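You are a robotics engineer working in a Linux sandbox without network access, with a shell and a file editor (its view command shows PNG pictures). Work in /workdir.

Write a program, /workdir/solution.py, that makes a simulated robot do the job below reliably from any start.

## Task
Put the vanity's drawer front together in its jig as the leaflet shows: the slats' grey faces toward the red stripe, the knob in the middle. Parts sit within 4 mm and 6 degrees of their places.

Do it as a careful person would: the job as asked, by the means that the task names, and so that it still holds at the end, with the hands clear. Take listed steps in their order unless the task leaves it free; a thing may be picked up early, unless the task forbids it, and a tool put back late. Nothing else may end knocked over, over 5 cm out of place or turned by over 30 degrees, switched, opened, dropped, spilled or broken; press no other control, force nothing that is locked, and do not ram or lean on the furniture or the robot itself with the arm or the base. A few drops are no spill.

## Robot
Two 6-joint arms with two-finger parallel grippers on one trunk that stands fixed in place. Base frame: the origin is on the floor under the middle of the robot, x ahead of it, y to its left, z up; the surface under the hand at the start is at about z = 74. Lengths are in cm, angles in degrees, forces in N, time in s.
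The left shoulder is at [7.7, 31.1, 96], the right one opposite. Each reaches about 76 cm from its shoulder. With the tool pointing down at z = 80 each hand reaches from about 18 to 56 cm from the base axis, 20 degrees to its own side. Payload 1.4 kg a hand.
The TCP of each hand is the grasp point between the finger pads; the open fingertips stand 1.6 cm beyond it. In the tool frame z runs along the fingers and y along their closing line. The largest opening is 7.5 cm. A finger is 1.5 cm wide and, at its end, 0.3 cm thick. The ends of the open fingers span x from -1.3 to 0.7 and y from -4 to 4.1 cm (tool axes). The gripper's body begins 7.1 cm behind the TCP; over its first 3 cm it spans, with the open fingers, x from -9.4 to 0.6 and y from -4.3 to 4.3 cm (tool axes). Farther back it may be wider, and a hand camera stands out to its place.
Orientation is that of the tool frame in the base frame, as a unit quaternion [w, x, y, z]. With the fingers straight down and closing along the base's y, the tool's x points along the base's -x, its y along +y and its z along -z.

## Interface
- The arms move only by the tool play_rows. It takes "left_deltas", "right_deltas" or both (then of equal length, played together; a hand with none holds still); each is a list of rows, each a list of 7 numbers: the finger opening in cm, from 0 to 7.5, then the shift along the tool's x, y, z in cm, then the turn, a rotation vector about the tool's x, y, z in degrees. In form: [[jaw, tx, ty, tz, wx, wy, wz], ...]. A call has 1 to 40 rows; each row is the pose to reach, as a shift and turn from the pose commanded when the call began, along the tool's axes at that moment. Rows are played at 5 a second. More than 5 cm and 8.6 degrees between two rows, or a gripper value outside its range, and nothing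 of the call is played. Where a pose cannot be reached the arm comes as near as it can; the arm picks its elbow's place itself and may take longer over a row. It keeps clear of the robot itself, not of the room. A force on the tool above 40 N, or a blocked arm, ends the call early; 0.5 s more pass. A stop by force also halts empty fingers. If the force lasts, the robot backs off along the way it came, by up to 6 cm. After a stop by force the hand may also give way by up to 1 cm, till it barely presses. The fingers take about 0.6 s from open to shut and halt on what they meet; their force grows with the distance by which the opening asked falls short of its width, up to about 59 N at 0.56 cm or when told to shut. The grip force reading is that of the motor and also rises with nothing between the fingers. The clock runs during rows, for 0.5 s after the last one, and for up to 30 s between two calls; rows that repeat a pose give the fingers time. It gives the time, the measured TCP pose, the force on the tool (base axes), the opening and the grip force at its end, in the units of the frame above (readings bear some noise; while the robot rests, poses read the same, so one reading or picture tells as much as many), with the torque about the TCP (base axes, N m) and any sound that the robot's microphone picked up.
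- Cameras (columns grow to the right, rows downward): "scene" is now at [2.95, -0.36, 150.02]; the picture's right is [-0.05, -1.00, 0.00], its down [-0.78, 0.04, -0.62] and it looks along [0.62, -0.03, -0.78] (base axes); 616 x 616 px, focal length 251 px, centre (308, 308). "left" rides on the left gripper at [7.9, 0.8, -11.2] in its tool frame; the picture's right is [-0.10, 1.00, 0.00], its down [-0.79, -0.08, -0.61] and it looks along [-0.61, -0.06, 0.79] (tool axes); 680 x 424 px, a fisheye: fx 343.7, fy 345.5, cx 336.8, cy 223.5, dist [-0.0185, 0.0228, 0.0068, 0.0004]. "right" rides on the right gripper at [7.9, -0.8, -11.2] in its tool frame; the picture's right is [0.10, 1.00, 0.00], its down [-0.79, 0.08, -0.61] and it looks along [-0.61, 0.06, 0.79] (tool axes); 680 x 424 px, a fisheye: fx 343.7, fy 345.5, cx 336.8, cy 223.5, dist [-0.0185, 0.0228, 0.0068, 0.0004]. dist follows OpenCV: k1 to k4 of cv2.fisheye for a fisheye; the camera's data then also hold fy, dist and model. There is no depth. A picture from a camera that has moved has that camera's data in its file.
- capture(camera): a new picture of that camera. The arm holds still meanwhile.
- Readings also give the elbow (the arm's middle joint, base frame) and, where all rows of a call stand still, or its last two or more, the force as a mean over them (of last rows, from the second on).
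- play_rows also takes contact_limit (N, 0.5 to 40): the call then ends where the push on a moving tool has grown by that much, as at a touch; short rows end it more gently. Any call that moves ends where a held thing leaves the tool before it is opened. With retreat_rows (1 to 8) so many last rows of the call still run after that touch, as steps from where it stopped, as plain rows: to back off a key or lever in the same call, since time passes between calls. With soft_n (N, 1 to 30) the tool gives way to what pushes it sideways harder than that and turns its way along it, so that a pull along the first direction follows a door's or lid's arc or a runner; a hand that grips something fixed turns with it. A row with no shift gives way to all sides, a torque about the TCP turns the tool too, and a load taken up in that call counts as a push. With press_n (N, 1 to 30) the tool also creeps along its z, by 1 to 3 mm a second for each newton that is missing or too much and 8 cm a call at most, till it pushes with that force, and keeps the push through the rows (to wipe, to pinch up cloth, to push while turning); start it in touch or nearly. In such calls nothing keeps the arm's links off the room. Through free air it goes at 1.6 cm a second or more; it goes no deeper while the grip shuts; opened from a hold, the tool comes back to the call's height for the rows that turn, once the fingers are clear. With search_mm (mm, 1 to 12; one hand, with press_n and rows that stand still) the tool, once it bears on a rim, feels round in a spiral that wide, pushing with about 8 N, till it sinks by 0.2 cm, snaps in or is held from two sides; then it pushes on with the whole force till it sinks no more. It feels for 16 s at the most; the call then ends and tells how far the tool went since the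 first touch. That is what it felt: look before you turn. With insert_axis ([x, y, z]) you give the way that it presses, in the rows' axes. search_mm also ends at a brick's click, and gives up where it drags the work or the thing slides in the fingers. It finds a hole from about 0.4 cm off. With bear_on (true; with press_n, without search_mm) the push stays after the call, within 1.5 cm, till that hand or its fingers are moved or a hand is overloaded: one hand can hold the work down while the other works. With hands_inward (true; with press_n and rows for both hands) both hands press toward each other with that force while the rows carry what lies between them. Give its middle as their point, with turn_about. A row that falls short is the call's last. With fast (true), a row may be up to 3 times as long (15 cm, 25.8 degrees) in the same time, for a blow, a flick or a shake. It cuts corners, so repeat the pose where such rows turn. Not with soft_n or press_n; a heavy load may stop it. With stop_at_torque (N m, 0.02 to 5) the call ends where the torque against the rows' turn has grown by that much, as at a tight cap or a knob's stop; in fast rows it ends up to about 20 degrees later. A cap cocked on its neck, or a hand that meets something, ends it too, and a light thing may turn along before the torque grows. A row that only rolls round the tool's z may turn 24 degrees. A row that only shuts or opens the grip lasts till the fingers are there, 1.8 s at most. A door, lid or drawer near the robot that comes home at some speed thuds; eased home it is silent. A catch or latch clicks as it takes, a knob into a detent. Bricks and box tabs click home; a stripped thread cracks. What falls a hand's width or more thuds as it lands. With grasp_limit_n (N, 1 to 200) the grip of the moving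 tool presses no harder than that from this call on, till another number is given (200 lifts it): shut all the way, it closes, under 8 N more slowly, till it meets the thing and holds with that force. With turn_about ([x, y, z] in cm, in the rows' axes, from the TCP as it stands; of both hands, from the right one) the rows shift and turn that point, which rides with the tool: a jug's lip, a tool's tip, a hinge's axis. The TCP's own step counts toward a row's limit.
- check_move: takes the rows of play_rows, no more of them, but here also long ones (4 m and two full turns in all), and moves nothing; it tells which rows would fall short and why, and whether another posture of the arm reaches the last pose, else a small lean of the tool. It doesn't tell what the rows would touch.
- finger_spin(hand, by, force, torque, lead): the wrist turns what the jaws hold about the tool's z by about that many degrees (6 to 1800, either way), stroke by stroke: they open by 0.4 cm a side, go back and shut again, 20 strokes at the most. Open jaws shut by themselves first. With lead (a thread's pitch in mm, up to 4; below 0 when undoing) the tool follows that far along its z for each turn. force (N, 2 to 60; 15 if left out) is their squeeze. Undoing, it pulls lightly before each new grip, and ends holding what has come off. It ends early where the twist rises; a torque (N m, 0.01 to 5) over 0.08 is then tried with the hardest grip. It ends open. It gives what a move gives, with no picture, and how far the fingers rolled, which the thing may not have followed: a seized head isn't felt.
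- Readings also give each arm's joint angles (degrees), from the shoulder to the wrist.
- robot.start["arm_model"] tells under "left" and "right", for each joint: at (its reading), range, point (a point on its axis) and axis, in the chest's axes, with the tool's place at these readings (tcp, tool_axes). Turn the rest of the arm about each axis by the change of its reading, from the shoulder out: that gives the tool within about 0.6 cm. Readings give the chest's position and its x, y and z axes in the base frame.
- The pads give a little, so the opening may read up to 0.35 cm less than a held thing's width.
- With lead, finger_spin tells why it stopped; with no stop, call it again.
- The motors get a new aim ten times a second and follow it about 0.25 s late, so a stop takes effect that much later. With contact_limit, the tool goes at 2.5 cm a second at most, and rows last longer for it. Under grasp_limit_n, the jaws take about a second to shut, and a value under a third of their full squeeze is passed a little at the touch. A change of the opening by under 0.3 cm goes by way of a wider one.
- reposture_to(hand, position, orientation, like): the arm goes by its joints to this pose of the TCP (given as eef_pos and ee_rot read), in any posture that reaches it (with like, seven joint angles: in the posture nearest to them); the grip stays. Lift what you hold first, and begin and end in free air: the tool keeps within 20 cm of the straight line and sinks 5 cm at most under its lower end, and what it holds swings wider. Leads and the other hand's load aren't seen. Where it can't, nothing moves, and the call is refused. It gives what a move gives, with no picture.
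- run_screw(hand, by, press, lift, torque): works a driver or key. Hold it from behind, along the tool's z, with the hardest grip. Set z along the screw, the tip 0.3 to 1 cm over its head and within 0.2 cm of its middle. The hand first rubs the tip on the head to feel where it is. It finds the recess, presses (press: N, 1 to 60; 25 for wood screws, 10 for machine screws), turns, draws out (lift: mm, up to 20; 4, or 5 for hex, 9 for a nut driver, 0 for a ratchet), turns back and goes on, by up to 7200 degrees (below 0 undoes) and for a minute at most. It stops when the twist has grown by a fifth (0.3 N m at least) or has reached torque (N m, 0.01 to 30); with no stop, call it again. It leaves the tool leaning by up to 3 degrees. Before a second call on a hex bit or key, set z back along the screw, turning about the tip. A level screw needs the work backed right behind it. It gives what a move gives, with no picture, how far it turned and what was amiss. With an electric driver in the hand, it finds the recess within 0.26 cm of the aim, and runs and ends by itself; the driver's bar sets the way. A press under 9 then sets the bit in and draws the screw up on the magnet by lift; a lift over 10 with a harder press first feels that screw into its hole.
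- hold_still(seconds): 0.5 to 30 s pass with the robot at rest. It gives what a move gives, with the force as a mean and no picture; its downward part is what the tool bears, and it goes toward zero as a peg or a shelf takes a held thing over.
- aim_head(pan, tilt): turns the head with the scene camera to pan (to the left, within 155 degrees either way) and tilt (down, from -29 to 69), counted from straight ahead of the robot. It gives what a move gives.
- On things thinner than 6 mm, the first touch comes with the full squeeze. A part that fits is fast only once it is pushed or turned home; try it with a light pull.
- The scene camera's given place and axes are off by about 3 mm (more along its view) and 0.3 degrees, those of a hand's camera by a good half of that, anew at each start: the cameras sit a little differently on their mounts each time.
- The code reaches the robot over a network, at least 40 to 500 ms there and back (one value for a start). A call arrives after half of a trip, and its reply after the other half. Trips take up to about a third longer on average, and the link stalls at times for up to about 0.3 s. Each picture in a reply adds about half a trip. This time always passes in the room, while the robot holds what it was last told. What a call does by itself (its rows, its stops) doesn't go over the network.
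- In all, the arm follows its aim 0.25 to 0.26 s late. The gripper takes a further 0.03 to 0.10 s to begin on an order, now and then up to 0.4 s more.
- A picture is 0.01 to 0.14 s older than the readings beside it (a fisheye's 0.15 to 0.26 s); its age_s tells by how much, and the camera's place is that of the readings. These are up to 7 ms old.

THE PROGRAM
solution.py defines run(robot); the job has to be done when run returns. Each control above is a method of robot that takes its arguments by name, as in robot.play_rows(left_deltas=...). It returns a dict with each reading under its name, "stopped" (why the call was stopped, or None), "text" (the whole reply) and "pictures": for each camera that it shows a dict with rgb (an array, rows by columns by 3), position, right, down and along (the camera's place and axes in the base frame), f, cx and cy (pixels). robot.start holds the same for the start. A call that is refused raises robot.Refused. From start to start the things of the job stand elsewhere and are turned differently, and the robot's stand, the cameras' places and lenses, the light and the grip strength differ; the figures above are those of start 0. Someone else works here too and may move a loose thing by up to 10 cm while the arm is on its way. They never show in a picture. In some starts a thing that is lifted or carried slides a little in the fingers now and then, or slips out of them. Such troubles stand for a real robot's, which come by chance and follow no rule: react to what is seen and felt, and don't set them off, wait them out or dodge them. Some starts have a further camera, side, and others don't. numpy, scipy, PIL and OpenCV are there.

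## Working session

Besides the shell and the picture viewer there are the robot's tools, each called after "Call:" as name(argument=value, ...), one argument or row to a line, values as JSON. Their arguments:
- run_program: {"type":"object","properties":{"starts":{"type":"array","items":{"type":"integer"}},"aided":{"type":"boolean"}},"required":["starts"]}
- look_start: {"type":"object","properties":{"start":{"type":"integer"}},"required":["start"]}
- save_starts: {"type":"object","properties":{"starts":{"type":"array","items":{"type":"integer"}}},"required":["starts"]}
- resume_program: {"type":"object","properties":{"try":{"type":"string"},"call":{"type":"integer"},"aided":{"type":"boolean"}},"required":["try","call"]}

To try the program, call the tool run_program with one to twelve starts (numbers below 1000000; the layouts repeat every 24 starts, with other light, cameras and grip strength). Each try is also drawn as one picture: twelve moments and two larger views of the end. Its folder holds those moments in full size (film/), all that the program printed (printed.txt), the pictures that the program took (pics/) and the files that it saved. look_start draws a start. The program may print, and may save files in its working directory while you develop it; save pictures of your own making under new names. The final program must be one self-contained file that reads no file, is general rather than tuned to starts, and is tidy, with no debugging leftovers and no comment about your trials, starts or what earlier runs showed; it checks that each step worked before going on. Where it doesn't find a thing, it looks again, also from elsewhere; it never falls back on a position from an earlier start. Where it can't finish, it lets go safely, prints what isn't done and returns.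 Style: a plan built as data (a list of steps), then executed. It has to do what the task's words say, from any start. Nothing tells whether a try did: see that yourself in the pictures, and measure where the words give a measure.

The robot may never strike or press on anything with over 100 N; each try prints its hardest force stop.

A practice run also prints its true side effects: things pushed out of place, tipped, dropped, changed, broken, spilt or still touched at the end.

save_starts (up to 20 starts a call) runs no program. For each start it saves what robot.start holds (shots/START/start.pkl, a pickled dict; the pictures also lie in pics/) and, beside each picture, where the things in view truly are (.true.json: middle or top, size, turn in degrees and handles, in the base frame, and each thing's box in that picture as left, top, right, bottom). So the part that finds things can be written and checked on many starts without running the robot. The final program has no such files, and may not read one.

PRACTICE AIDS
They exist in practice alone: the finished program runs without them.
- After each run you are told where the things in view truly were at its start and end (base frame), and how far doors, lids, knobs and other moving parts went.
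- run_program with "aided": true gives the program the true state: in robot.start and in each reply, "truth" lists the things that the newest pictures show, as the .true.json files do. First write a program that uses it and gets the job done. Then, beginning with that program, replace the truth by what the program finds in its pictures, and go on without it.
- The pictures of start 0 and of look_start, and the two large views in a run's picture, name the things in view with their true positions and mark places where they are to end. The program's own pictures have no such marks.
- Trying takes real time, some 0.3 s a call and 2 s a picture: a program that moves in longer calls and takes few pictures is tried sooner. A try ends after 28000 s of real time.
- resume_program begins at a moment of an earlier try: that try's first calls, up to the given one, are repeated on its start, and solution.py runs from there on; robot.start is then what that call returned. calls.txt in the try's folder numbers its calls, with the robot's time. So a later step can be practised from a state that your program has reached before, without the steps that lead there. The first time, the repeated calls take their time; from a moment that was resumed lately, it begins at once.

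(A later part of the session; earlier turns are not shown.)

Call:
run_program(
  starts=[100,101,102,103,104,105,106,107],
  aided=true,
)

```text
start 100: the program ran to its end; ended at 432 s after 89 calls; force stops 0; side effects: none; picture: runs/016_start100/film.png
truly, at the start (base frame, cm): drawer stile middle [41.9, 18.9, 80.1], turned -102.0 degrees; plain slat middle [43.2, 25.3, 80.1], turned -102.0 degrees; plain slat middle [45.8, 37.7, 80.1], turned -102.0 degrees; knob slat middle [43.0, 32.0, 80.0], turned -102.0 degrees; plain slat middle [52.9, -31.5, 80.1], turned -62.0 degrees; plain slat middle [59.4, -44.0, 80.1], turned -62.0 degrees; drawer stile middle [56.1, -37.8, 80.1], turned -62.0 degrees; grooved rail middle [37.1, -31.0, 76.2], turned -66.0 degrees; slotted strip middle [43.8, 28.2, 75.3], turned -102.0 degrees; slotted strip middle [57.1, -39.5, 75.3], turned -62.0 degrees
truly, at the end (base frame, cm): drawer stile middle [41.6, 18.9, 80.1], turned -101.0 degrees; plain slat middle [42.5, 25.3, 80.1], turned -101.0 degrees; plain slat middle [45.2, 37.8, 80.1], turned -101.0 degrees; knob slat middle [54.5, 24.0, 75.5], turned 150.0 degrees; plain slat middle [52.9, -31.5, 80.1], turned -62.0 degrees; plain slat middle [59.4, -44.0, 80.1], turned -62.0 degrees; drawer stile middle [56.1, -37.8, 80.1], turned -62.0 degrees; grooved rail middle [37.1, -31.0, 76.2], turned -66.0 degrees; slotted strip middle [43.4, 28.2, 75.3], turned -101.0 degrees; slotted strip middle [57.1, -39.5, 75.3], turned -62.0 degrees
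('knob slat', 'left', 0.0) Trying again: dropped
Trying again: the fallen knob slat was not found
Trying again: the left arm was stopped: it fell short
Trying again: the fallen knob slat was not found
Stopped: the fallen knob slat was not found. Not done: knob slat

start 101: the program ran to its end; ended at 302 s after 90 calls; force stops 0; side effects: df rail is still touched; picture: runs/016_start101/film.png
truly, at the start (base frame, cm): drawer stile middle [37.9, 11.4, 80.1], turned -114.0 degrees; plain slat middle [40.6, 17.3, 80.1], turned -114.0 degrees; plain slat middle [45.7, 28.9, 80.1], turned -114.0 degrees; knob slat middle [41.8, 23.9, 80.0], turned -114.0 degrees; plain slat middle [56.6, -25.6, 80.1], turned -71.0 degrees; plain slat middle [61.2, -38.8, 80.1], turned -71.0 degrees; drawer stile middle [58.9, -32.2, 80.1], turned -71.0 degrees; grooved rail middle [36.5, -35.0, 76.2], turned -122.0 degrees; slotted strip middle [41.8, 20.1, 75.3], turned -114.0 degrees
truly, at the end (base frame, cm): drawer stile middle [37.9, 11.4, 80.1], turned -114.0 degrees; plain slat middle [40.6, 17.3, 80.1], turned -114.0 degrees; plain slat middle [45.7, 28.9, 80.1], turned -114.0 degrees; knob slat middle [41.8, 23.9, 80.0], turned -114.0 degrees; plain slat middle [56.6, -25.6, 80.1], turned -71.0 degrees; drawer stile middle [58.9, -32.2, 80.1], turned -71.0 degrees; grooved rail middle [45.3, -4.7, 90.3], turned 90.0 degrees; slotted strip middle [41.8, 20.1, 75.3], turned -114.0 degrees; slotted strip middle [59.6, -34.1, 75.3], turned -71.0 degrees; leaflet middle [82.3, 0.0, 87.3], turned -83.0 degrees
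('top rail', 'right', 0.0) Trying again: dropped
Trying again: the top rail is no longer where it was seen
recovered Trying again: dropped
recovered

start 102: the program ran to its end; ended at 303 s after 68 calls; force stops 0; side effects: none; picture: runs/016_start102/film.png
truly, at the start (base frame, cm): drawer stile middle [48.7, 18.0, 80.1], turned -109.0 degrees; plain slat middle [50.7, 24.2, 80.1], turned -109.0 degrees; plain slat middle [54.8, 36.2, 80.1], turned -109.0 degrees; knob slat middle [51.3, 30.9, 80.0], turned -109.0 degrees; plain slat middle [58.2, -25.5, 80.1], turned -105.0 degrees; plain slat middle [54.5, -39.0, 80.1], turned -105.0 degrees; drawer stile middle [56.4, -32.2, 80.1], turned -105.0 degrees; grooved rail middle [32.0, -26.9, 76.2], turned -91.0 degrees; slotted strip middle [55.8, -34.1, 75.3], turned -105.0 degrees; slotted strip middle [51.7, 27.0, 75.3], turned -109.0 degrees
truly, at the end (base frame, cm): drawer stile middle [48.7, 18.0, 80.1], turned -109.0 degrees; plain slat middle [50.7, 24.2, 80.1], turned -109.0 degrees; plain slat middle [54.8, 36.2, 80.1], turned -109.0 degrees; knob slat middle [51.3, 30.9, 80.0], turned -109.0 degrees; plain slat middle [42.6, -19.9, 74.4], turned -120.0 degrees; plain slat middle [54.5, -39.0, 80.1], turned -105.0 degrees; drawer stile middle [56.4, -32.2, 80.1], turned -105.0 degrees; grooved rail middle [32.0, -26.9, 76.2], turned -91.0 degrees; slotted strip middle [51.7, 27.0, 75.3], turned -109.0 degrees; slotted strip middle [55.8, -34.1, 75.3], turned -105.0 degrees
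('slat', 'right', -6.5) Trying again: dropped
Trying again: the slat is no longer where it was seen
Trying again: the slat is no longer where it was seen
Trying again: the slat is no longer where it was seen
Stopped: the slat is no longer where it was seen. Not done: slat

start 103: the program ran to its end; ended at 289 s after 76 calls; force stops 0; side effects: none; picture: runs/016_start103/film.png
truly, at the start (base frame, cm): drawer stile middle [43.4, 16.0, 80.1], turned -95.0 degrees; plain slat middle [44.0, 22.5, 80.1], turned -95.0 degrees; plain slat middle [45.1, 35.1, 80.1], turned -95.0 degrees; knob slat middle [43.0, 29.1, 80.0], turned -95.0 degrees; plain slat middle [51.4, -27.0, 80.1], turned -83.0 degrees; plain slat middle [53.1, -40.9, 80.1], turned -83.0 degrees; drawer stile middle [52.2, -33.9, 80.1], turned -83.0 degrees; grooved rail middle [37.9, -26.0, 76.2], turned -90.0 degrees; slotted strip middle [44.2, 25.5, 75.3], turned -95.0 degrees; slotted strip middle [52.5, -35.9, 75.3], turned -83.0 degrees
truly, at the end (base frame, cm): drawer stile middle [43.4, 16.0, 80.1], turned -95.0 degrees; plain slat middle [43.9, 22.5, 80.1], turned -95.0 degrees; plain slat middle [45.0, 35.1, 80.1], turned -95.0 degrees; knob slat middle [41.4, -3.9, 75.8], turned -2.0 degrees; plain slat middle [51.4, -27.0, 80.1], turned -83.0 degrees; plain slat middle [53.1, -40.9, 80.1], turned -83.0 degrees; drawer stile middle [52.2, -33.9, 80.1], turned -83.0 degrees; grooved rail middle [37.9, -26.0, 76.2], turned -90.0 degrees; slotted strip middle [44.2, 25.5, 75.3], turned -95.0 degrees; slotted strip middle [52.5, -35.9, 75.3], turned -83.0 degrees
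('knob slat', 'left', 0.0) Trying again: dropped
Trying again: the right arm does not reach [28.  3. 92.]
Trying again: the right arm was stopped: it fell short
Trying again: the right arm does not reach [29.  3. 92.]
recovered Stopped: dropped. Not done: knob slat

start 104: the program ran to its end; ended at 327 s after 85 calls; force stops 0; side effects: none; picture: runs/016_start104/film.png
truly, at the start (base frame, cm): drawer stile middle [61.8, 7.2, 80.1], turned -79.0 degrees; plain slat middle [60.5, 13.6, 80.1], turned -79.0 degrees; plain slat middle [58.1, 26.0, 80.1], turned -79.0 degrees; knob slat middle [57.7, 19.6, 80.0], turned -79.0 degrees; plain slat middle [51.7, -29.7, 80.1], turned -87.0 degrees; plain slat middle [52.3, -43.7, 80.1], turned -87.0 degrees; drawer stile middle [52.0, -36.7, 80.1], turned -87.0 degrees; grooved rail middle [32.5, -34.6, 76.2], turned -89.0 degrees; slotted strip middle [52.1, -38.7, 75.3], turned -87.0 degrees
truly, at the end (base frame, cm): drawer stile middle [61.8, 7.2, 80.1], turned -79.0 degrees; plain slat middle [60.5, 13.6, 80.1], turned -79.0 degrees; plain slat middle [58.1, 26.0, 80.1], turned -79.0 degrees; knob slat middle [57.7, 19.6, 80.0], turned -79.0 degrees; plain slat middle [51.7, -29.7, 80.1], turned -87.0 degrees; plain slat middle [52.3, -43.7, 80.1], turned -87.0 degrees; drawer stile middle [52.0, -36.7, 80.1], turned -87.0 degrees; grooved rail middle [24.1, -11.8, 75.0], turned 52.0 degrees; slotted strip middle [52.1, -38.7, 75.3], turned -87.0 degrees
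('top rail', 'right', 0.0) Trying again: dropped
recovered Trying again: dropped
Trying again: the held top rail could not be measured
Trying again: the held top rail could not be measured
Stopped: the held top rail could not be measured. Not done: top rail

start 105: the program ran to its end; ended at 410 s after 121 calls; force stops 0; side effects: none; picture: runs/016_start105/film.png
truly, at the start (base frame, cm): drawer stile middle [53.2, 12.5, 80.1], turned -66.0 degrees; plain slat middle [50.5, 18.4, 80.1], turned -66.0 degrees; plain slat middle [45.2, 30.0, 80.1], turned -66.0 degrees; knob slat middle [46.3, 23.7, 80.0], turned -66.0 degrees; plain slat middle [56.8, -20.7, 80.1], turned -94.0 degrees; plain slat middle [55.9, -34.7, 80.1], turned -94.0 degrees; drawer stile middle [56.4, -27.7, 80.1], turned -94.0 degrees; grooved rail middle [40.3, -30.3, 76.2], turned -76.0 degrees; slotted strip middle [49.2, 21.1, 75.3], turned -66.0 degrees; slotted strip middle [56.3, -29.7, 75.3], turned -94.0 degrees
truly, at the end (base frame, cm): drawer stile middle [48.0, 5.0, 83.0], turned 90.0 degrees; plain slat middle [49.5, 19.9, 80.3], turned -67.0 degrees; plain slat middle [45.2, 30.0, 80.1], turned -66.0 degrees; knob slat middle [46.2, 23.6, 80.0], turned -66.0 degrees; plain slat middle [56.8, -20.7, 80.1], turned -94.0 degrees; plain slat middle [55.9, -34.7, 80.1], turned -94.0 degrees; drawer stile middle [56.4, -27.7, 80.1], turned -94.0 degrees; grooved rail middle [40.3, -30.3, 76.2], turned -76.0 degrees; slotted strip middle [49.2, 21.1, 75.3], turned -66.0 degrees; slotted strip middle [56.3, -29.7, 75.3], turned -94.0 degrees
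('stile', 'left', 10.01) Trying again: dropped
recovered Trying again: dropped
recovered

start 106: the program ran to its end; ended at 348 s after 98 calls; force stops 0; side effects: none; picture: runs/016_start106/film.png
truly, at the start (base frame, cm): drawer stile middle [51.6, 14.9, 80.1], turned -97.0 degrees; plain slat middle [52.4, 21.4, 80.1], turned -97.0 degrees; plain slat middle [54.0, 34.0, 80.1], turned -97.0 degrees; knob slat middle [51.6, 28.0, 80.0], turned -97.0 degrees; plain slat middle [62.2, -15.8, 80.1], turned -114.0 degrees; plain slat middle [56.5, -28.6, 80.1], turned -114.0 degrees; drawer stile middle [59.4, -22.2, 80.1], turned -114.0 degrees; grooved rail middle [44.1, -28.4, 76.2], turned -79.0 degrees; slotted strip middle [52.8, 24.3, 75.3], turned -97.0 degrees
truly, at the end (base frame, cm): drawer stile middle [51.5, 14.9, 80.1], turned -97.0 degrees; plain slat middle [52.2, 21.4, 80.1], turned -97.0 degrees; plain slat middle [53.8, 34.0, 80.1], turned -97.0 degrees; knob slat middle [42.4, 23.2, 75.5], turned -63.0 degrees; plain slat middle [62.2, -15.8, 80.1], turned -114.0 degrees; plain slat middle [56.5, -28.6, 80.1], turned -114.0 degrees; drawer stile middle [59.4, -22.2, 80.1], turned -114.0 degrees; grooved rail middle [44.1, -28.4, 76.2], turned -79.0 degrees; slotted strip middle [52.6, 24.4, 75.3], turned -97.0 degrees; slotted strip middle [58.6, -24.1, 75.3], turned -114.0 degrees
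('knob slat', 'left', 0.0) Trying again: dropped
recovered Trying again: dropped
Trying again: the knob slat is no longer where it was seen
Trying again: the knob slat is no longer where it was seen
Stopped: the knob slat is no longer where it was seen. Not done: knob slat

start 107: the program ran to its end; ended at 325 s after 72 calls; force stops 0; side effects: none; picture: runs/016_start107/film.png
truly, at the start (base frame, cm): drawer stile middle [58.4, 3.6, 80.1], turned -68.0 degrees; plain slat middle [56.0, 9.6, 80.1], turned -68.0 degrees; plain slat middle [51.3, 21.4, 80.1], turned -68.0 degrees; knob slat middle [52.1, 15.0, 80.0], turned -68.0 degrees; plain slat middle [54.5, -26.1, 80.1], turned -78.0 degrees; plain slat middle [57.5, -39.8, 80.1], turned -78.0 degrees; drawer stile middle [56.0, -33.0, 80.1], turned -78.0 degrees; grooved rail middle [35.9, -31.1, 76.2], turned -113.0 degrees; slotted strip middle [54.9, 12.4, 75.3], turned -68.0 degrees; slotted strip middle [56.4, -34.9, 75.3], turned -78.0 degrees
truly, at the end (base frame, cm): drawer stile middle [58.4, 3.6, 80.1], turned -68.0 degrees; plain slat middle [56.0, 9.6, 80.1], turned -68.0 degrees; plain slat middle [51.3, 21.4, 80.1], turned -68.0 degrees; knob slat middle [52.1, 15.0, 80.0], turned -68.0 degrees; plain slat middle [41.0, -16.2, 74.4], turned 32.0 degrees; plain slat middle [57.5, -39.8, 80.1], turned -78.0 degrees; drawer stile middle [56.0, -33.0, 80.1], turned -78.0 degrees; grooved rail middle [35.9, -31.1, 76.2], turned -113.0 degrees; slotted strip middle [56.4, -34.9, 75.3], turned -78.0 degrees
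('slat', 'right', -3.27) Trying again: dropped
Trying again: the slat is no longer where it was seen
Trying again: the slat is no longer where it was seen
Trying again: the slat is no longer where it was seen
Stopped: the slat is no longer where it was seen. Not done: slat
```

```bash
cd /workdir; ls; ls dev; wc -l dev/p*.py; ls runs | tail -30
```

```text
dev
pics
runs
shots
solution.py
start0
v
G.json
build.py
calfit31.pkl
calfit44.pkl
calfit47.pkl
calib.py
cams.pkl
corr.py
dbg.py
ex_base.py
kin.py
layouts.pkl
load.py
mont.py
old1
old2
p1_geom.py
p1b_shapes.py
p2_view.py
p3_find.py
p4_arm.py
p5_holds.py
p6_bench.py
p7_job.py
resid.py
scan.py
shapes_par.py
show.sh
states.py
t_cal.py
t_cal2.py
t_cal3.py
t_ekf.py
t_find.py
t_holds.py
t_ik.py
t_knob.py
t_meet.py
t_reach.py
t_reach2.py
t_reach3.py
t_reach4.py
t_reach5.py
t_slide.py
x_cal.py
x_drop.py
x_fric.py
x_log.py
  151 dev/p1_geom.py
   52 dev/p1b_shapes.py
  298 dev/p2_view.py
  159 dev/p3_find.py
  246 dev/p4_arm.py
   89 dev/p5_holds.py
  173 dev/p6_bench.py
  397 dev/p7_job.py
 1565 total
013_start29
013_start30
013_start47
013_start49
013_start50
013_start51
014_start52
014_start53
014_start54
014_start55
014_start56
014_start57
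014_start58
014_start59
014_start60
014_start61
014_start62
014_start63
015_start31
015_start52
015_start56
015_start59
016_start100
016_start101
016_start102
016_start103
016_start104
016_start105
016_start106
016_start107
```

```bash
cd /workdir; cat dev/p1_geom.py dev/p1b_shapes.py
```

```text
import copy
import functools
import itertools
from collections import namedtuple

import cv2
import numpy as np
from scipy.linalg import block_diag
from scipy.spatial import ConvexHull
from scipy.spatial.transform import Rotation

# ---------------------------------------------------------------- poses
# A pose is a 4 x 4 matrix. Lengths are in cm and angles in degrees. A twist is
# a shift and a rotation vector, both along the axes of the pose that it moves.


def rot(vector):
    return cv2.Rodrigues(np.radians(np.asarray(vector, float)))[0]


def rotvec(matrix):
    return Rotation.from_matrix(matrix[:3, :3]).as_rotvec(degrees=True)


def pose(shift=(0, 0, 0), turn=(0, 0, 0)):
    out = np.eye(4)
    out[:3, :3], out[:3, 3] = rot(turn), shift
    return out


def inv(a):
    out = np.eye(4)
    out[:3, :3], out[:3, 3] = a[:3, :3].T, -a[:3, :3].T @ a[:3, 3]
    return out


def twist(a):
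    return np.r_[a[:3, 3], rotvec(a)]


def untwist(numbers):
    return pose(numbers[:3], numbers[3:])


def shifted(place, by):
    return pose(by) @ place


def apply(a, points):
    return np.asarray(points, float) @ a[:3, :3].T + a[:3, 3]


def apply_each(poses, points):
    return points @ poses[:, :3, :3].transpose(0, 2, 1) + poses[:, None, :3, 3]


def unit(v):
    return v / np.maximum(np.linalg.norm(v, axis=-1, keepdims=True), 1e-9)


def angle_about(axis, a, b):
    """The turn about an axis that takes the direction a toward b."""
    return np.degrees(np.arctan2(np.cross(a, b) @ axis, (a * b).sum(-1) - (a @ axis) * (b @ axis)))


def corner(a, b, opposite):
    """The angle between the sides a and b of a triangle, or NaN if there is no such triangle."""
    with np.errstate(invalid="ignore"):
        return np.degrees(np.arccos((a ** 2 + b ** 2 - opposite ** 2) / (2 * a * b)))


def tool_pose(point, heading=0.0, pitch=0.0):
    """Fingers down, the camera facing along heading, then leant forward by pitch."""
    return pose(point, (0, 0, heading)) @ pose(turn=(0, 180 - pitch, 0))


# ---------------------------------------------------------------- shapes
# Every thing has x across it (its front is at -x), y along it and z up.

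TABLE, WOOD, RED, GREY, SHADED, DARK, BACKDROP, METAL, HAND = range(9)


class Shape:
    """Convex pieces, with their edges cut into short segments."""

    def __init__(self, pieces, step=1.3):
        self.corners = [np.asarray(points, float) for points, _ in pieces]
        planes, paints, ends, normals, self.first = [], [], [], [], []
        for points, (_, paint) in zip(self.corners, pieces):
            hull = ConvexHull(points).equations
            faces = hull[np.unique(hull.round(5) + 0.0, axis=0, return_index=True)[1]]
            self.first.append(len(planes))
            planes += list(faces)
            paints += [paint(face[:3]) if callable(paint) else paint for face in faces]
            on_face = np.abs(points @ faces[:, :3].T + faces[:, 3]) < 1e-4
            for i, j in itertools.combinations(range(len(points)), 2):
                shared = np.flatnonzero(on_face[i] & on_face[j])
                length = np.linalg.norm(points[i] - points[j])
                if len(shared) == 2 and length > 0.38 and paints[-1] < METAL:
                    cuts = np.linspace(points[i], points[j], max(round(length / step), 3 if length > 2.5 else 1) + 1)
                    ends += list(zip(cuts[:-1], cuts[1:]))
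                    normals += [faces[shared, :3]] * (len(cuts) - 1)
        self.planes, self.paints = np.array(planes), np.array(paints)
        self.ends, self.normals = np.reshape(ends, (-1, 2, 3)), np.reshape(normals, (-1, 2, 3))
        self.points = np.vstack(self.corners)
        self.low, self.high = self.points.min(0), self.points.max(0)

    def cast(self, origin, rays):
        """How far each ray runs before it meets the shape, and the face that it meets."""
        reach, face = np.full(len(rays), np.inf), np.zeros(len(rays), int)
        with np.errstate(divide="ignore", invalid="ignore"):
            slabs = (np.array([self.low, self.high])[:, None] - origin) / rays
            near = np.flatnonzero(slabs.min(0).max(1) <= slabs.max(0).min(1))
            slope = rays[near] @ self.planes[:, :3].T
            run = -(self.planes[:, :3] @ origin + self.planes[:, 3]) / slope
        entering, leaving = np.where(slope < 0, run, -np.inf), np.where(slope >= 0, run, np.inf)
        for a, b in zip(self.first, self.first[1:] + [len(self.planes)]):
            enter = entering[:, a:b].max(1)
            hit = (enter < leaving[:, a:b].min(1)) & (enter > 0) & (enter < reach[near])
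            reach[near[hit]] = enter[hit]
            face[near[hit]] = a + entering[hit, a:b].argmax(1)
        return reach, face

    def clearance(self, points):
        """About how far each point is from the shape; below 0 inside it."""
        return np.maximum.reduceat(points @ self.planes[:, :3].T + self.planes[:, 3], self.first, axis=1).min(1)

    def skin(self, count):
        """Up to so many points strewn evenly over the surface, and the face of each."""
        dice = np.random.default_rng(0)
        triangles = np.vstack([points[ConvexHull(points).simplices] for points in self.corners])
        areas = np.linalg.norm(np.cross(triangles[:, 1] - triangles[:, 0], triangles[:, 2] - triangles[:, 0]), axis=1)
        chosen = np.searchsorted(np.cumsum(areas), (np.arange(count) + 0.5) / count * areas.sum())
        points = np.einsum("nk,nkd->nd", dice.dirichlet((1, 1, 1), count), triangles[chosen])
        points = points[self.clearance(points) > -1e-4]
        return points, np.abs(points @ self.planes[:, :3].T + self.planes[:, 3]).argmin(1)


def box(xs, ys, zs):
    return np.array(list(itertools.product(xs, ys, zs)), float)


def bevelled(thickness, width, height, bevel):
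    half = np.array([thickness, width, height]) / 2
    return np.vstack([box(*[(-h, h) for h in half - bevel * (1 - axis)]) for axis in np.eye(3)])


def rings(*sections):
    """Points of a round piece about the x axis; each section is (x, radius)."""
    angles = np.arange(10) * np.pi / 5
    return np.array([(x, radius * np.cos(a), radius * np.sin(a)) for x, radius in sections for a in angles])


HEIGHT, SLAT_WIDTH, RAIL_HEIGHT = 9.8, 3.2, 4.5
STRIP_FLOOR, RAIL_TOP, GROOVE_FLOOR = 1.2, 5.93, 4.03


def jig_pieces():
    """The jig with the bottom rail in it: base, stripe, groove floor, cleats, walls, ends, webs and tabs."""
    base, top = 1.43, RAIL_TOP
    pieces = [(box((-4, 4.05), (-12.5, 12.5), (0, base)), WOOD),
              (box((-3.78, -2.93), (-11, 11), (base, base + 0.02)), RED),
              (box((-0.42, 0.42), (-11.46, 11.46), (base, GROOVE_FLOOR)), DARK)]
    for s in (-1, 1):
        pieces += [(box((s * 1.04, s * 2.87), (-11, 11), (base, 3.19)), WOOD),
                   (box((s * 0.42, s * 1.02), (-11.9, 11.9), (base, top)), lambda n, s=s: DARK if n[0] * s < -0.9 else GREY),
                   (box((-0.42, 0.42), (s * 11.46, s * 11.9), (base, top)), lambda n, s=s: DARK if n[1] * s < -0.9 else GREY),
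                   (box((-0.42, 0.42), (s * 8.12, s * 8.57), (base, top)), lambda n: GREY if n[2] > 0.5 else DARK),
                   (box((-1.2, 1.2), (s * 12.5, s * 15), (0, 0.3)), METAL)]
    return pieces


@functools.lru_cache(None)
def hand_shape(opening):
    """The gripper's body, its camera and its fingers, all with some margin, in the tool's axes."""
    pieces = [box((-9.4, 1.2), (-5.5, 5.5), (-19, -6.8)), box((6, 11), (-2.8, 2.8), (-14.7, -9.6))]
    sections = [(1.6, -0.7, 0.9, 0.35), (-1.75, -3.9, 1.05, 0.8), (-3.5, -5.7, 1.1, 1.5), (-7.3, -5.7, 1.2, 2.7)]
    for side in (-1, 1):
        slices = [box((near, far), side * (opening / 2 + np.array([-0.08, thick])), (z,)) for z, near, far, thick in sections]
        pieces += [np.vstack(pair) for pair in zip(slices, slices[1:])]
    return Shape([(points, HAND) for points in pieces])


@functools.lru_cache(None)
def hand_points(opening):
    return np.vstack([hand_shape(opening).points, hand_shape(opening).skin(1500)[0]])


def board(face):
    return bevelled(0.8, SLAT_WIDTH, HEIGHT, 0.16), lambda n: WOOD if n[0] > 0.9 else face


SHAPES = {
    "jig": Shape(jig_pieces()),
    "strip": Shape([(box((-3.5, 3.5), (-12.5, 12.5), (0, STRIP_FLOOR)), WOOD)]
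                   + [(box((s * 0.45, s * 2.0), (-12.5, 12.5), (STRIP_FLOOR, 2.6)), WOOD) for s in (-1, 1)]),
    "slat": Shape([board(GREY)]),
    "knob slat": Shape([board(SHADED), (rings((-0.4, 1.0), (-1.9, 0.7)), METAL),
                        (rings((-1.8, 0.9), (-2.1, 1.55), (-2.6, 1.6), (-3.25, 0.8)), METAL)]),
    "stile": Shape([(box((-1, 1), (-1.9, 1.9), (-3, 3)), GREY), (bevelled(0.84, 2.86, HEIGHT, 0.16), WOOD)]),
    "top rail": Shape([(box((-1, 1), (-11.9, 11.9), (-RAIL_HEIGHT / 2, RAIL_HEIGHT / 2)), GREY),
                       (box((-0.42, 0.42), (-11.46, 11.46), (-RAIL_HEIGHT / 2 - 0.02, -RAIL_HEIGHT / 2)), DARK)]),
}
```

```bash
cd /workdir; cat dev/p2_view.py dev/p3_find.py
```

```text
# ---------------------------------------------------------------- pictures

TABLE_Z = 74.0
# log(R/G), log(B/G) of each material and their spread, with the table's green as the reference
TINTS = {TABLE: (-0.19, -0.13, 0.05), WOOD: (0.22, -0.42, 0.085), RED: (0.85, -0.25, 0.2), GREY: (0.04, -0.07, 0.05)}


class Thing:
    """A pose relative to a parent, with a shape if it can be seen."""

    def __init__(self, shape=None, local=np.eye(4), parent=None, name=""):
        self.shape, self.local, self.parent, self.name = shape, local.copy(), parent, name
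        self.covariance = None

    @property
    def world(self):
        return self.local if self.parent is None else self.parent.world @ self.local

    def lineage(self):
        return [self] + (self.parent.lineage() if self.parent else [])

    def clearance(self, points):
        return self.shape.clearance(apply(inv(self.world), points)).min()

    def fixed(self):
        """A copy that stays where this thing is now."""
        return Thing(self.shape, self.world)

    def attach(self, parent):
        self.local, self.parent = self.world if parent is None else inv(parent.world) @ self.world, parent


def camera_pose(picture):
    out = pose(picture["position"])
    axes = np.array([picture["right"], picture["down"], picture["along"]], float).T
    out[:3, :3] = Rotation.from_matrix(axes).as_matrix()
    return out


class View:
    """A picture, its lens, and for each pixel how likely each material is."""

    def __init__(self, picture, camera=None, blinds=()):
        self.camera, self.blinds = camera or Thing(local=camera_pose(picture)), list(blinds)
        self.focal = np.array([picture["f"], picture.get("fy", picture["f"])])
        self.centre = np.array([picture["cx"], picture["cy"]]) - 0.5
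        self.dist = picture.get("dist")
        self.rgb = np.asarray(picture["rgb"], np.float32)
        self.size = np.array(self.rgb.shape[1::-1])
        logs = np.log(cv2.GaussianBlur(self.rgb, (0, 0), 0.7) + 4)
        tint = logs[..., [0, 2]] - logs[..., [1]]
        green = (tint[..., 0] < -0.09) & (tint[..., 1] < -0.02) & (logs[..., 1] > 3.4)
        self.table_level = np.median(logs[green, 1]) if green.sum() > 2000 else 4.1
        if green.sum() > 2000:
            tint -= np.clip(np.median(tint[green], axis=0) - TINTS[TABLE][:2], -0.12, 0.12).astype(np.float32)
        self.level = logs[..., 1] - self.table_level
        odds = np.zeros(self.rgb.shape[:2] + (METAL,), np.float32)
        for paint, (red, blue, spread) in TINTS.items():
            odds[..., paint] = (1 + ((tint - np.float32([red, blue])) ** 2).sum(2) / spread ** 2 / 4) ** -3
        odds /= odds.sum(2, keepdims=True) + 1e-4
        white = np.clip((self.level - 0.7) / 0.25, 0, 0.75)
        odds[..., BACKDROP] = np.maximum(odds[..., TABLE], odds[..., GREY] * white)
        odds[..., GREY] *= 1 - white
        odds[..., SHADED] = np.maximum(odds[..., GREY], np.clip((-0.4 - self.level) / 0.4, 0, 1))
        odds[..., GREY] *= np.clip((self.level + 0.35) / 0.3, 0.1, 1)
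        odds[..., DARK] = np.clip((0.35 - self.level) / 0.4, 0.05, 1)
        self.odds, self.earlier_odds = odds, 0 * odds

    def bend(self, angle):
        return angle * (1 + sum(k * angle ** (2 * i + 2) for i, k in enumerate(self.dist)))

    def pixels(self, points):
        """Where points of the base frame show in the picture."""
        local = apply(inv(self.camera.world), points)
        if self.dist is None:
            return local[..., :2] / np.maximum(local[..., 2:], 0.1) * self.focal + self.centre
        off_axis = np.linalg.norm(local[..., :2], axis=-1, keepdims=True) + 1e-9
        angle = np.minimum(np.arctan2(off_axis, local[..., 2:]), 1.5)
        return local[..., :2] / off_axis * self.bend(angle) * self.focal + self.centre

    def rays(self, pixels):
        flat = (np.asarray(pixels, float) - self.centre) / self.focal
        local = np.c_[flat, np.ones(len(flat))]
        if self.dist is not None:
            radius = np.linalg.norm(flat, axis=1) + 1e-9
            angle = np.interp(radius, self.bend(np.linspace(0, 1.5, 300)), np.linspace(0, 1.5, 300))
            local = np.c_[flat * (np.sin(angle) / radius)[:, None], np.cos(angle)]
        return unit(local) @ self.camera.world[:3, :3].T

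    def inside(self, pixels, margin=3):
        return ((pixels > margin) & (pixels < self.size - 1 - margin)).all(-1)

    def cast(self, pixels, things):
        """What the model puts at these pixels: distance, material, normal and index of the thing."""
        origin, rays = self.camera.world[:3, 3], self.rays(pixels)
        reach = np.where(rays[:, 2] < -0.01, (TABLE_Z - origin[2]) / np.minimum(rays[:, 2], -0.01), 1e4) + 1.0
        paint, normal, owner = np.full(len(rays), BACKDROP), np.tile([0, 0, 1.0], (len(rays), 1)), np.full(len(rays), -1)
        for index, thing in enumerate(list(things) + self.blinds):
            at = thing.world
            run, face = thing.shape.cast(apply(inv(at), origin), rays @ at[:3, :3])
            hit = run < reach
            reach[hit], paint[hit], owner[hit] = run[hit], thing.shape.paints[face[hit]], index
            normal[hit] = thing.shape.planes[face[hit], :3] @ at[:3, :3].T
        return reach, paint, normal, owner


def sample(image, pixels):
    flat = pixels.reshape(len(pixels), -1, 2).astype(np.float32)
    layers = [cv2.remap(np.ascontiguousarray(image[..., i:i + 4]), flat, None, cv2.INTER_LINEAR,
                        borderMode=cv2.BORDER_REPLICATE).reshape(*pixels.shape[:-1], -1)
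              for i in range(0, image.shape[2], 4)]
    return np.concatenate(layers, axis=-1)


# ---------------------------------------------------------------- fitting shapes to pictures

NARROW, WIDE = (9, 4, 3), (24, 10, 4)  # how many pixels away edges are sought, round by round


class Edges:
    """The edge segments that a view should show, and the steps in colour found near each."""

    PEAKS = 4

    def __init__(self, view, things, fitted, radius):
        self.view, origin = view, view.camera.world[:3, 3]
        ends, owner, source = [], [], []
        for index, thing in enumerate(things):
            if thing in fitted:
                shape = thing.shape
                facing = np.einsum("nkd,nd->nk", shape.normals, apply(inv(thing.world), origin) - shape.ends[:, 0]) > 0
                sharp = np.einsum("nd,nd->n", shape.normals[:, 0], shape.normals[:, 1]) < 0.5
                shown = np.flatnonzero((facing.sum(1) == 1) | (facing.all(1) & sharp))
                ends.append(apply(thing.world, shape.ends[shown]))
                owner += [index] * len(shown)
                source += list(shown)
        ends, owner, source = np.vstack(ends), np.array(owner, int), np.array(source, int)
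        tips, points = view.pixels(ends), ends.mean(1)
        middle, span = view.pixels(points), tips[:, 1] - tips[:, 0]
        normal = unit(span[:, ::-1] * (1, -1))
        keep = view.inside(middle, 5) & (np.linalg.norm(span, axis=1) > 1.2)
        points, owner, source, middle, span, normal = (a[keep] for a in (points, owner, source, middle, span, normal))

        offsets = (-4, -1, 1, 4)
        reach, paint, facet, _ = (a.reshape(len(offsets), len(points), *a.shape[1:]) for a in view.cast(
            np.vstack([middle + k * normal for k in offsets]), things))
        own = np.linalg.norm(points - origin, axis=1)
        slack = 0.25 + 4 * own / view.focal[0]
        keep = (reach[1:3].max(0) > own - 0.5 * slack) & (np.abs(reach[1:3] - own).min(0) < 1.5 * slack)
        keep &= (reach[1:3].min(0) > own - 3 * slack) & (paint.max(0) < METAL)
        same = (paint[1] == paint[2]) | np.isin(paint[1:3], (GREY, SHADED)).all(0)
        apart = np.abs(reach[1] - reach[2]) > 2 * slack
        keep &= ~same | apart | ((facet[1] * facet[2]).sum(1) < 0.75)
        self.points, self.owner, self.source = points[keep], owner[keep], source[keep]
        self.middle, self.normal, self.paint = middle[keep], normal[keep], paint[1:3, keep]
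        self.trust = np.where(same[keep], 0.15, np.where((self.paint == DARK).any(0), 0.4, 1.0))
        self.trust *= np.minimum(1, np.linalg.norm(span[keep], axis=1) / 8)
        self.shift, self.strength = np.zeros((2, len(self.points), self.PEAKS))
        if len(self.points):
            self._search(span[keep], radius)

    def _search(self, span, radius):
        steps = np.arange(-radius - 3, radius + 3.1, 0.5)
        grid = (self.middle[:, None, None] + steps[None, :, None, None] * self.normal[:, None, None]
                + np.linspace(-0.4, 0.4, 6)[None, None, :, None] * span[:, None, None])
        colour, odds = sample(self.view.rgb, grid).mean(2), sample(self.view.odds, grid).mean(2)
        rows = np.arange(len(grid))
        change = colour[:, 8:-4] - colour[:, 4:-8]
        light = change.mean(2)
        step = np.sqrt(light ** 2 + 3 * ((change - light[..., None]) ** 2).sum(2)) / (colour[:, 6:-6].mean(2) + 30)
        match = 1.0
        for side, (near, far) in enumerate(((slice(2, -10), slice(-12)), (slice(10, -2), slice(12, None)))):
            paint, other = self.paint[side], self.paint[1 - side]
            there = np.maximum(odds[rows, near, paint], odds[rows, far, paint])
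            backdrop = 0.35 - 0.15 * odds[rows, far, other]
            match = match * np.maximum(0.04 + there, np.where(paint == BACKDROP, 1, 0)[:, None] * backdrop)
        left, here, right = step[:, :-2], step[:, 1:-1], step[:, 2:]
        score = np.where((here >= left) & (here > right), (match * step ** 2 / (step ** 2 + 0.09 ** 2))[:, 1:-1], 0)
        exact = steps[7:-7] + 0.25 * (left - right) / np.minimum(left - 2 * here + right, -1e-9)
        best = np.argsort(-score, axis=1)[:, :self.PEAKS]
        self.strength = np.take_along_axis(score, best, 1)
        self.shift = np.where(self.strength > 0, np.take_along_axis(exact, best, 1), 0)

    def slopes(self, things, free):
        """Pixels that each segment moves across itself for each component of each free twist."""
        nudge = 0.02 * np.eye(3)
        across = np.stack([((self.view.pixels(self.points + d) - self.middle) * self.normal).sum(1) for d in nudge], 1)
        across /= 0.02
        out = []
        for thing in free:
            carried = np.array([thing in other.lineage() for other in things], float)[self.owner]
            sign = carried - (thing in self.view.camera.lineage())
            local = across @ thing.world[:3, :3] * sign[:, None]
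            out += [local, np.radians(np.cross(apply(inv(thing.world), self.points), local))]
        return np.hstack(out)

    def support(self, index):
        """The share of a thing's edges that the picture bears out, and how much edge there is to judge by."""
        mine = self.owner == index
        found = ((np.abs(self.shift) < 1.6) & (self.strength > 0.1)).any(1)
        return (self.trust * found)[mine].sum() / max(self.trust[mine].sum(), 1e-6), self.trust[mine].sum()


def evidence(views, things, thing):
    """How strongly the views speak for this thing being just where it is: edges on its outline, none on its faces."""
    total = 0.0
    for view in views:
        edges = Edges(view, things, [thing], 3)
        total += edges.trust @ np.log(0.25 + (edges.strength * np.exp(-0.5 * (edges.shift / 0.9) ** 2)).sum(1) / 0.2)
        pixels, paint = face_pixels(view, things, thing, 3)
        steps = [sample(view.level[..., None], (pixels + d)[None]) - sample(view.level[..., None], (pixels - d)[None])
                 for d in 1.5 * np.eye(2)] if len(pixels) else np.zeros((2, 1, 0, 1))
        total -= 0.06 * np.sum((np.hypot(*steps)[0, :, 0] > 0.1) & (paint == GREY))
    return total


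def face_pixels(view, things, thing, step):
    """A grid of pixels that should show the thing, away from its edges, and their materials."""
    corners = np.clip(view.pixels(apply(thing.world, thing.shape.points)), 0, view.size - 1)
    columns, rows = (np.arange(low, high + 1, step) for low, high in zip(corners.min(0), corners.max(0)))
    pixels = box(columns, rows, [0])[:, :2]
    _, paint, normal, owner = view.cast(pixels, things)
    face = np.where(owner == things.index(thing), normal @ (1, 3, 7) + 20 * paint, -99).reshape(len(columns), -1)
    inner = (cv2.morphologyEx(face, cv2.MORPH_GRADIENT, np.ones((3, 3))) < 1e-6) & (face > -99)
    keep = inner.ravel() & (paint < METAL) & view.inside(pixels, 0)
    return pixels[keep], paint[keep]


def covered(view, things, thing):
    """The share of the pixels that should show this thing that do have its colour."""
    pixels, paint = face_pixels(view, things, thing, 4)
    column, row = pixels.round().astype(int).T
    return np.sum(view.odds[row, column, np.where(paint == GREY, SHADED, paint)] > 0.3) / (len(pixels) + 1)


def fit(views, things, free, fitted, radii, priors=None):
    """Moves the free things till their edges lie on those of the views; returns how well each thing is borne out.

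    Each free thing comes with the spread of its twist: six numbers, or a root of the covariance."""
    priors = {thing: (priors or {}).get(thing, thing.local.copy()) for thing in free}
    spread = block_diag(*[s if np.ndim(s) == 2 else np.diag(np.maximum(s, 1e-4)) for s in free.values()])
    dice = np.random.default_rng(0)
    for radius in radii:
        edges = [Edges(view, things, fitted, radius) for view in views]
        slopes = np.vstack([e.slopes(things, free) for e in edges]) @ spread
        shift, strength, trust = (np.concatenate([getattr(e, key) for e in edges]) for key in ("shift", "strength", "trust"))
        drift = np.linalg.solve(spread, np.concatenate([twist(inv(priors[thing]) @ thing.local) for thing in free]))

        def weigh(moves, blur):
            return strength * np.exp(-0.5 * ((shift - (moves @ slopes.T)[..., None]) / blur) ** 2)

        def merit(moves, blur):
            return (trust * np.log(0.05 + weigh(moves, blur).sum(-1))).sum(-1) - 0.5 * ((moves + drift) ** 2).sum(-1)

        def settle(move, blurs):
            for blur in blurs:
                share = weigh(move, blur)
                share /= 0.05 + share.sum(1, keepdims=True)
                weight = trust / blur ** 2
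                normal = slopes.T @ (slopes * (weight * share.sum(1))[:, None]) + np.eye(len(spread))
                move = np.linalg.solve(normal, slopes.T @ (weight * (share * shift).sum(1)) - drift)
            return move

        moves = [settle(np.zeros(len(spread)), np.geomspace(radius / 2, 0.8, 8))]
        if radius > 4:
            moves.append(settle(np.zeros(len(spread)), (1.5, 1.2, 1, 0.8, 0.8)))
            narrow = np.linalg.cholesky(np.linalg.inv(
                slopes.T @ slopes / max(len(slopes), 1) * len(spread) / (0.6 * radius) ** 2 + np.eye(len(spread))))
            trials = dice.standard_normal((300, len(spread))) @ narrow.T
            moves += [settle(move, (2.5, 2, 1.6, 1.2, 1, 0.8)) for move in trials[np.argsort(-merit(trials, 2.5))[:10]]]
        move = moves[int(np.argmax(merit(np.array(moves), 0.9)))]
        for thing, step in zip(free, (spread @ move).reshape(-1, 6)):
            thing.local = thing.local @ untwist(step)
    found = weigh(move, 0.9).sum(1)
    known = slopes.T @ (slopes * (0.15 * trust * found / (found + 0.05))[:, None]) + np.eye(len(spread))
    for thing, rows in zip(free, spread.reshape(len(free), 6, -1)):
        thing.covariance = rows @ np.linalg.solve(known, rows.T)
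    edges = [Edges(view, things, fitted, 3) for view in views]
    support = {}
    for index, thing in enumerate(things):
        share, amount = np.array([e.support(index) for e in edges]).T
        support[thing] = float(share @ amount / (amount.sum() + 1.0))
    return support


def best_fit(views, things, thing, guesses, prior=None):
    """Fits a thing from each guess and keeps what the views speak for most; returns how well that is borne out.

    A guess is a pose to begin at, its spread, the radii of the search and a head start in evidence."""
    results = []
    for start, spread, radii, head_start in guesses:
        thing.local = start
        support = fit(views, things, {thing: spread}, [thing], radii, {thing: start if prior is None else prior})[thing]
        results.append((evidence(views, things, thing) + head_start, thing.local, support))
    _, thing.local, support = max(results, key=lambda result: result[0])
    return support


# ---------------------------------------------------------------- finding things


def marks(*rows):
    """Points that show a material, or with a weight below 0 don't: each row is (material, weight, xs, ys, zs)."""
    groups = [(box(xs, ys, zs), paint, weight) for paint, weight, xs, ys, zs in rows]
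    return (np.vstack([g[0] for g in groups]), np.concatenate([[g[1]] * len(g[0]) for g in groups]),
            np.concatenate([[g[2] / len(g[0])] * len(g[0]) for g in groups]) / sum(abs(g[2]) for g in groups))


ALONG = np.linspace(-1, 1, 9)
MARKS = {
    "jig": marks((RED, 3, [-3.35], 10 * ALONG, [1.45]), (GREY, 1, [-1], 11 * ALONG, [4.8]),
                 (WOOD, 1, [-2], 10 * ALONG, [3.2]), (TABLE, 1, [-6], 11 * ALONG, [0])),
    "strip": marks((WOOD, 3, [-2.9], 11.7 * ALONG, [1.2]), (WOOD, 3, [-1.3], 11.7 * ALONG, [2.6]),
                   (TABLE, 2, [-5], 11 * ALONG, [0]), (TABLE, 1, [-2.5], [-14.2, 14.2], [0.6])),
    "top rail": marks((GREY, 3, [0.2], 11 * ALONG, [2.25]), (GREY, 3, [-1], 11 * ALONG, [0]),
                      (TABLE, 2, [-2.4], 11 * ALONG, [-2.25]), (TABLE, 2, [2.4], 11 * ALONG, [2.25]),
                      (TABLE, 1, [0], [-14, 14], [1])),
    "slat": marks((GREY, 3, [-0.4], [-1.2, 0, 1.2], [1.6, 3, 4.3]), (GREY, 1, [-0.4], [-1.25, 1.25], [-2, -0.5]),
                  (GREY, -2, [0], [-2.6, 2.6], [-2, 0, 2, 4])),
    "stile": marks((GREY, 3, [-1], [-1.5, 0, 1.5], [-1.8, 0.5, 2.4]), (WOOD, 2, [-0.4], [-1, 0, 1], [3.7, 4.4]),
                   (GREY, -2, [0], [-3.1, 3.1], [-2, 0, 2])),
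}
REST_HEIGHT = {"jig": 0, "strip": 0, "top rail": RAIL_HEIGHT / 2}
ON_TABLE = np.array([1, 1, 0, 0, 0, 4.0])


def likeness(view, template, places):
    """How well each of these poses (n x 4 x 4) puts the marks on their materials, from 0 to 1."""
    points, paints, weights = template
    pixels = view.pixels(apply_each(places, points))
    column, row = np.moveaxis(np.clip(pixels.round().astype(int), 0, view.size - 1), -1, 0)
    odds = view.odds[row, column, paints]
    odds = np.where(view.inside(pixels, 0), np.where(weights < 0, 1 - odds, odds), 0.3)
    return np.exp(np.log(0.1 + 0.9 * odds) @ np.abs(weights))


def spread_over(centre, xs, ys, headings):
    turns = np.array([pose(turn=(0, 0, h)) for h in headings])
    places = np.repeat(turns[None], len(xs) * len(ys), 0)
    places[..., :3, 3] = box(xs, ys, [0])[:, None]
    return centre @ places.reshape(-1, 4, 4)


def search_table(view, kind, count=1, avoid=()):
    """The best places for this kind of thing anywhere on the table, with their likeness."""
    template = MARKS[kind]
    cells = box(np.arange(18, 74, 0.7), np.arange(-62, 62, 1.5), [TABLE_Z + REST_HEIGHT[kind]])
    key = (template[0][4:5], template[1][4:5], np.ones(1))
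    places = np.array([pose(turn=(0, 0, h)) for h in range(-85, 90, 5)])
    seeds = np.repeat(np.eye(4)[None], len(cells), 0)
    seeds[:, :3, 3] = cells
    places = np.concatenate([seeds[likeness(view, key, seeds @ turn) > 0.3] @ turn for turn in places])
    score, found, taken = likeness(view, template, places), [], list(avoid)
    for _ in range(count):
        for other in taken:
            score[(np.abs(apply(inv(other), places[:, :3, 3])[:, :2]) < (5, 16)).all(1)] = 0
        if not score.any():
            break
        near = spread_over(places[score.argmax()], 0.7 * ALONG, 1.6 * ALONG, 4 * ALONG)
        fine = likeness(view, template, near)
        found.append((near[fine.argmax()], fine.max()))
        taken.append(found[-1][0])
    return found


def search_near(view, thing):
    """The likeliest place for a thing on the table that may have been moved a little."""
    place = thing.world
    for xs, ys, headings in ((np.arange(-12, 12.1, 0.6), np.arange(-12, 12.1, 1.5), np.arange(-24, 25, 4)),
                             (0.6 * ALONG, 1.6 * ALONG, 3 * ALONG)):
        places = spread_over(place, xs, ys, headings)
        place = places[likeness(view, MARKS[thing.name], places).argmax()]
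    return place


def search_strip(view, strip):
    """The parts that seem to stand in a strip."""
    places = spread_over(pose((0, 0, STRIP_FLOOR + HEIGHT / 2)), [0], np.arange(-11.6, 11.7, 0.1), [0])
    kinds, parts = ("slat", "stile"), []
    score = np.array([likeness(view, MARKS[kind], strip.world @ places) for kind in kinds])
    score = cv2.blur(score, (5, 1))
    while score.max() > 0.5:
        kind, index = np.unravel_index(score.argmax(), score.shape)
        part = Thing(SHAPES[kinds[kind]], places[index], strip, kinds[kind])
        if part.name == "slat" and roughness(view, part) > 0.12:
            part.name, part.shape = "knob slat", SHAPES["knob slat"]
        parts.append(part)
        score[:, max(index - 30, 0):index + 31] = 0
    return parts


def roughness(view, slat):
    """How uneven the brightness is round the middle of a slat's face; a shiny knob makes it very uneven."""
    points = box([-0.4], np.linspace(-0.9, 0.9, 12), np.linspace(-1.6, 1.2, 16))
    level = sample(view.level[..., None], view.pixels(apply(slat.world, points))[None])[0, :, 0]
    return np.std(level - points @ np.linalg.lstsq(points, level, rcond=None)[0])


def gain_maps(view, things):
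    """For every second pixel: how far the known things are, and how much each material would add to them."""
    odds = view.odds[::2, ::2]
    rows, columns = np.indices(odds.shape[:2])
    reach, paint, _, _ = view.cast(2 * np.c_[columns.ravel(), rows.ravel()], things)
    paint = paint.reshape(rows.shape)
    explained = odds[rows, columns, np.where(paint == GREY, SHADED, np.minimum(paint, BACKDROP))]
    explained = np.maximum(cv2.dilate(explained, np.ones((2, 2)))[..., None], view.earlier_odds[::2, ::2])
    return reach.reshape(rows.shape), np.log((0.1 + odds) / (0.1 + explained)) * (paint < METAL)[..., None]


def search_fallen(views, things, shape, spot, radius, apart):
    """Poses near a spot in which a shape may lie, flat or propped: the likeliest first, and so far apart."""
    dice, maps = np.random.default_rng(0), [gain_maps(view, things) for view in views]
    points, faces = shape.skin(160)
    points, faces = points[shape.paints[faces] < METAL], faces[shape.paints[faces] < METAL]
    paints = np.where(shape.paints[faces] == SHADED, GREY, shape.paints[faces])

    def lay(spots, turns):
        """Poses from rotations and from spots: x, y and the height of the lowest point over the table."""
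        places = np.tile(np.eye(4), (len(spots), 1, 1))
        places[:, :3, :3], places[:, :2, 3] = turns.as_matrix(), spots[:, :2]
        places[:, 2, 3] = TABLE_Z + spots[:, 2] - (places[:, 2, :3] @ shape.points.T).min(1)
        return places

    def merit(spots, turns):
        places, away = lay(spots, turns), np.linalg.norm(spots[:, :2] - spot[:2], axis=1) / radius
        where, normals = apply_each(places, points), shape.planes[faces, :3] @ places[:, :3, :3].transpose(0, 2, 1)
        total = -0.3 * spots[:, 2] - 8 * away ** 2 - 1e3 * (away > 1)
        for view, (reach, gain) in zip(views, maps):
            pixels, sight = view.pixels(where), view.camera.world[:3, 3] - where
            column, row = np.moveaxis(np.clip(pixels / 2 + 0.5, 0, view.size // 2 - 1).astype(int), -1, 0)
            shown = view.inside(pixels, 0) & (np.linalg.norm(sight, axis=-1) < reach[row, column])
            total += (gain[row, column, paints] * shown * np.maximum((unit(sight) * normals).sum(-1), 0)).sum(1)
        return total

    def jolts(count, spread):
        return dice.standard_normal((count, 3)) * spread * (dice.random((count, 1)) < 0.6)

    count, kept, brood = 30000, 120, 10
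    spots = np.c_[spot[:2] + dice.uniform(-radius, radius, (count, 2)), np.maximum(jolts(count, 3)[:, 0], 0)]
    turns = (Rotation.from_rotvec(dice.uniform(-np.pi, np.pi, (count, 1)) * (0, 0, 1)) * Rotation.from_rotvec(jolts(count, 0.3))
             * Rotation.create_group("O")[dice.integers(24, size=count)])
    score = np.concatenate([merit(spots[i:i + 2000], turns[i:i + 2000]) for i in range(0, count, 2000)])
    best = np.argsort(-score)[:kept]
    for spread in np.geomspace(1.2, 0.15, 30):
        parents = np.repeat(best, brood)
        stir = spread * (np.arange(len(parents)) % brood > 0)[:, None]
        spots = np.maximum(spots[parents] + jolts(len(parents), stir), (-np.inf, -np.inf, 0))
        turns = Rotation.from_rotvec(jolts(len(parents), 0.2 * stir)) * turns[parents]
        score = merit(spots, turns)
        best = score.reshape(kept, brood).argmax(1) + brood * np.arange(kept)
    found, best = [], best[score[best] > 10]
    for place in lay(spots, turns)[best[np.argsort(-score[best])]]:
        if all(np.linalg.norm((place - other)[:3, 3]) > apart for other in found):
            found.append(place)
    return found
```

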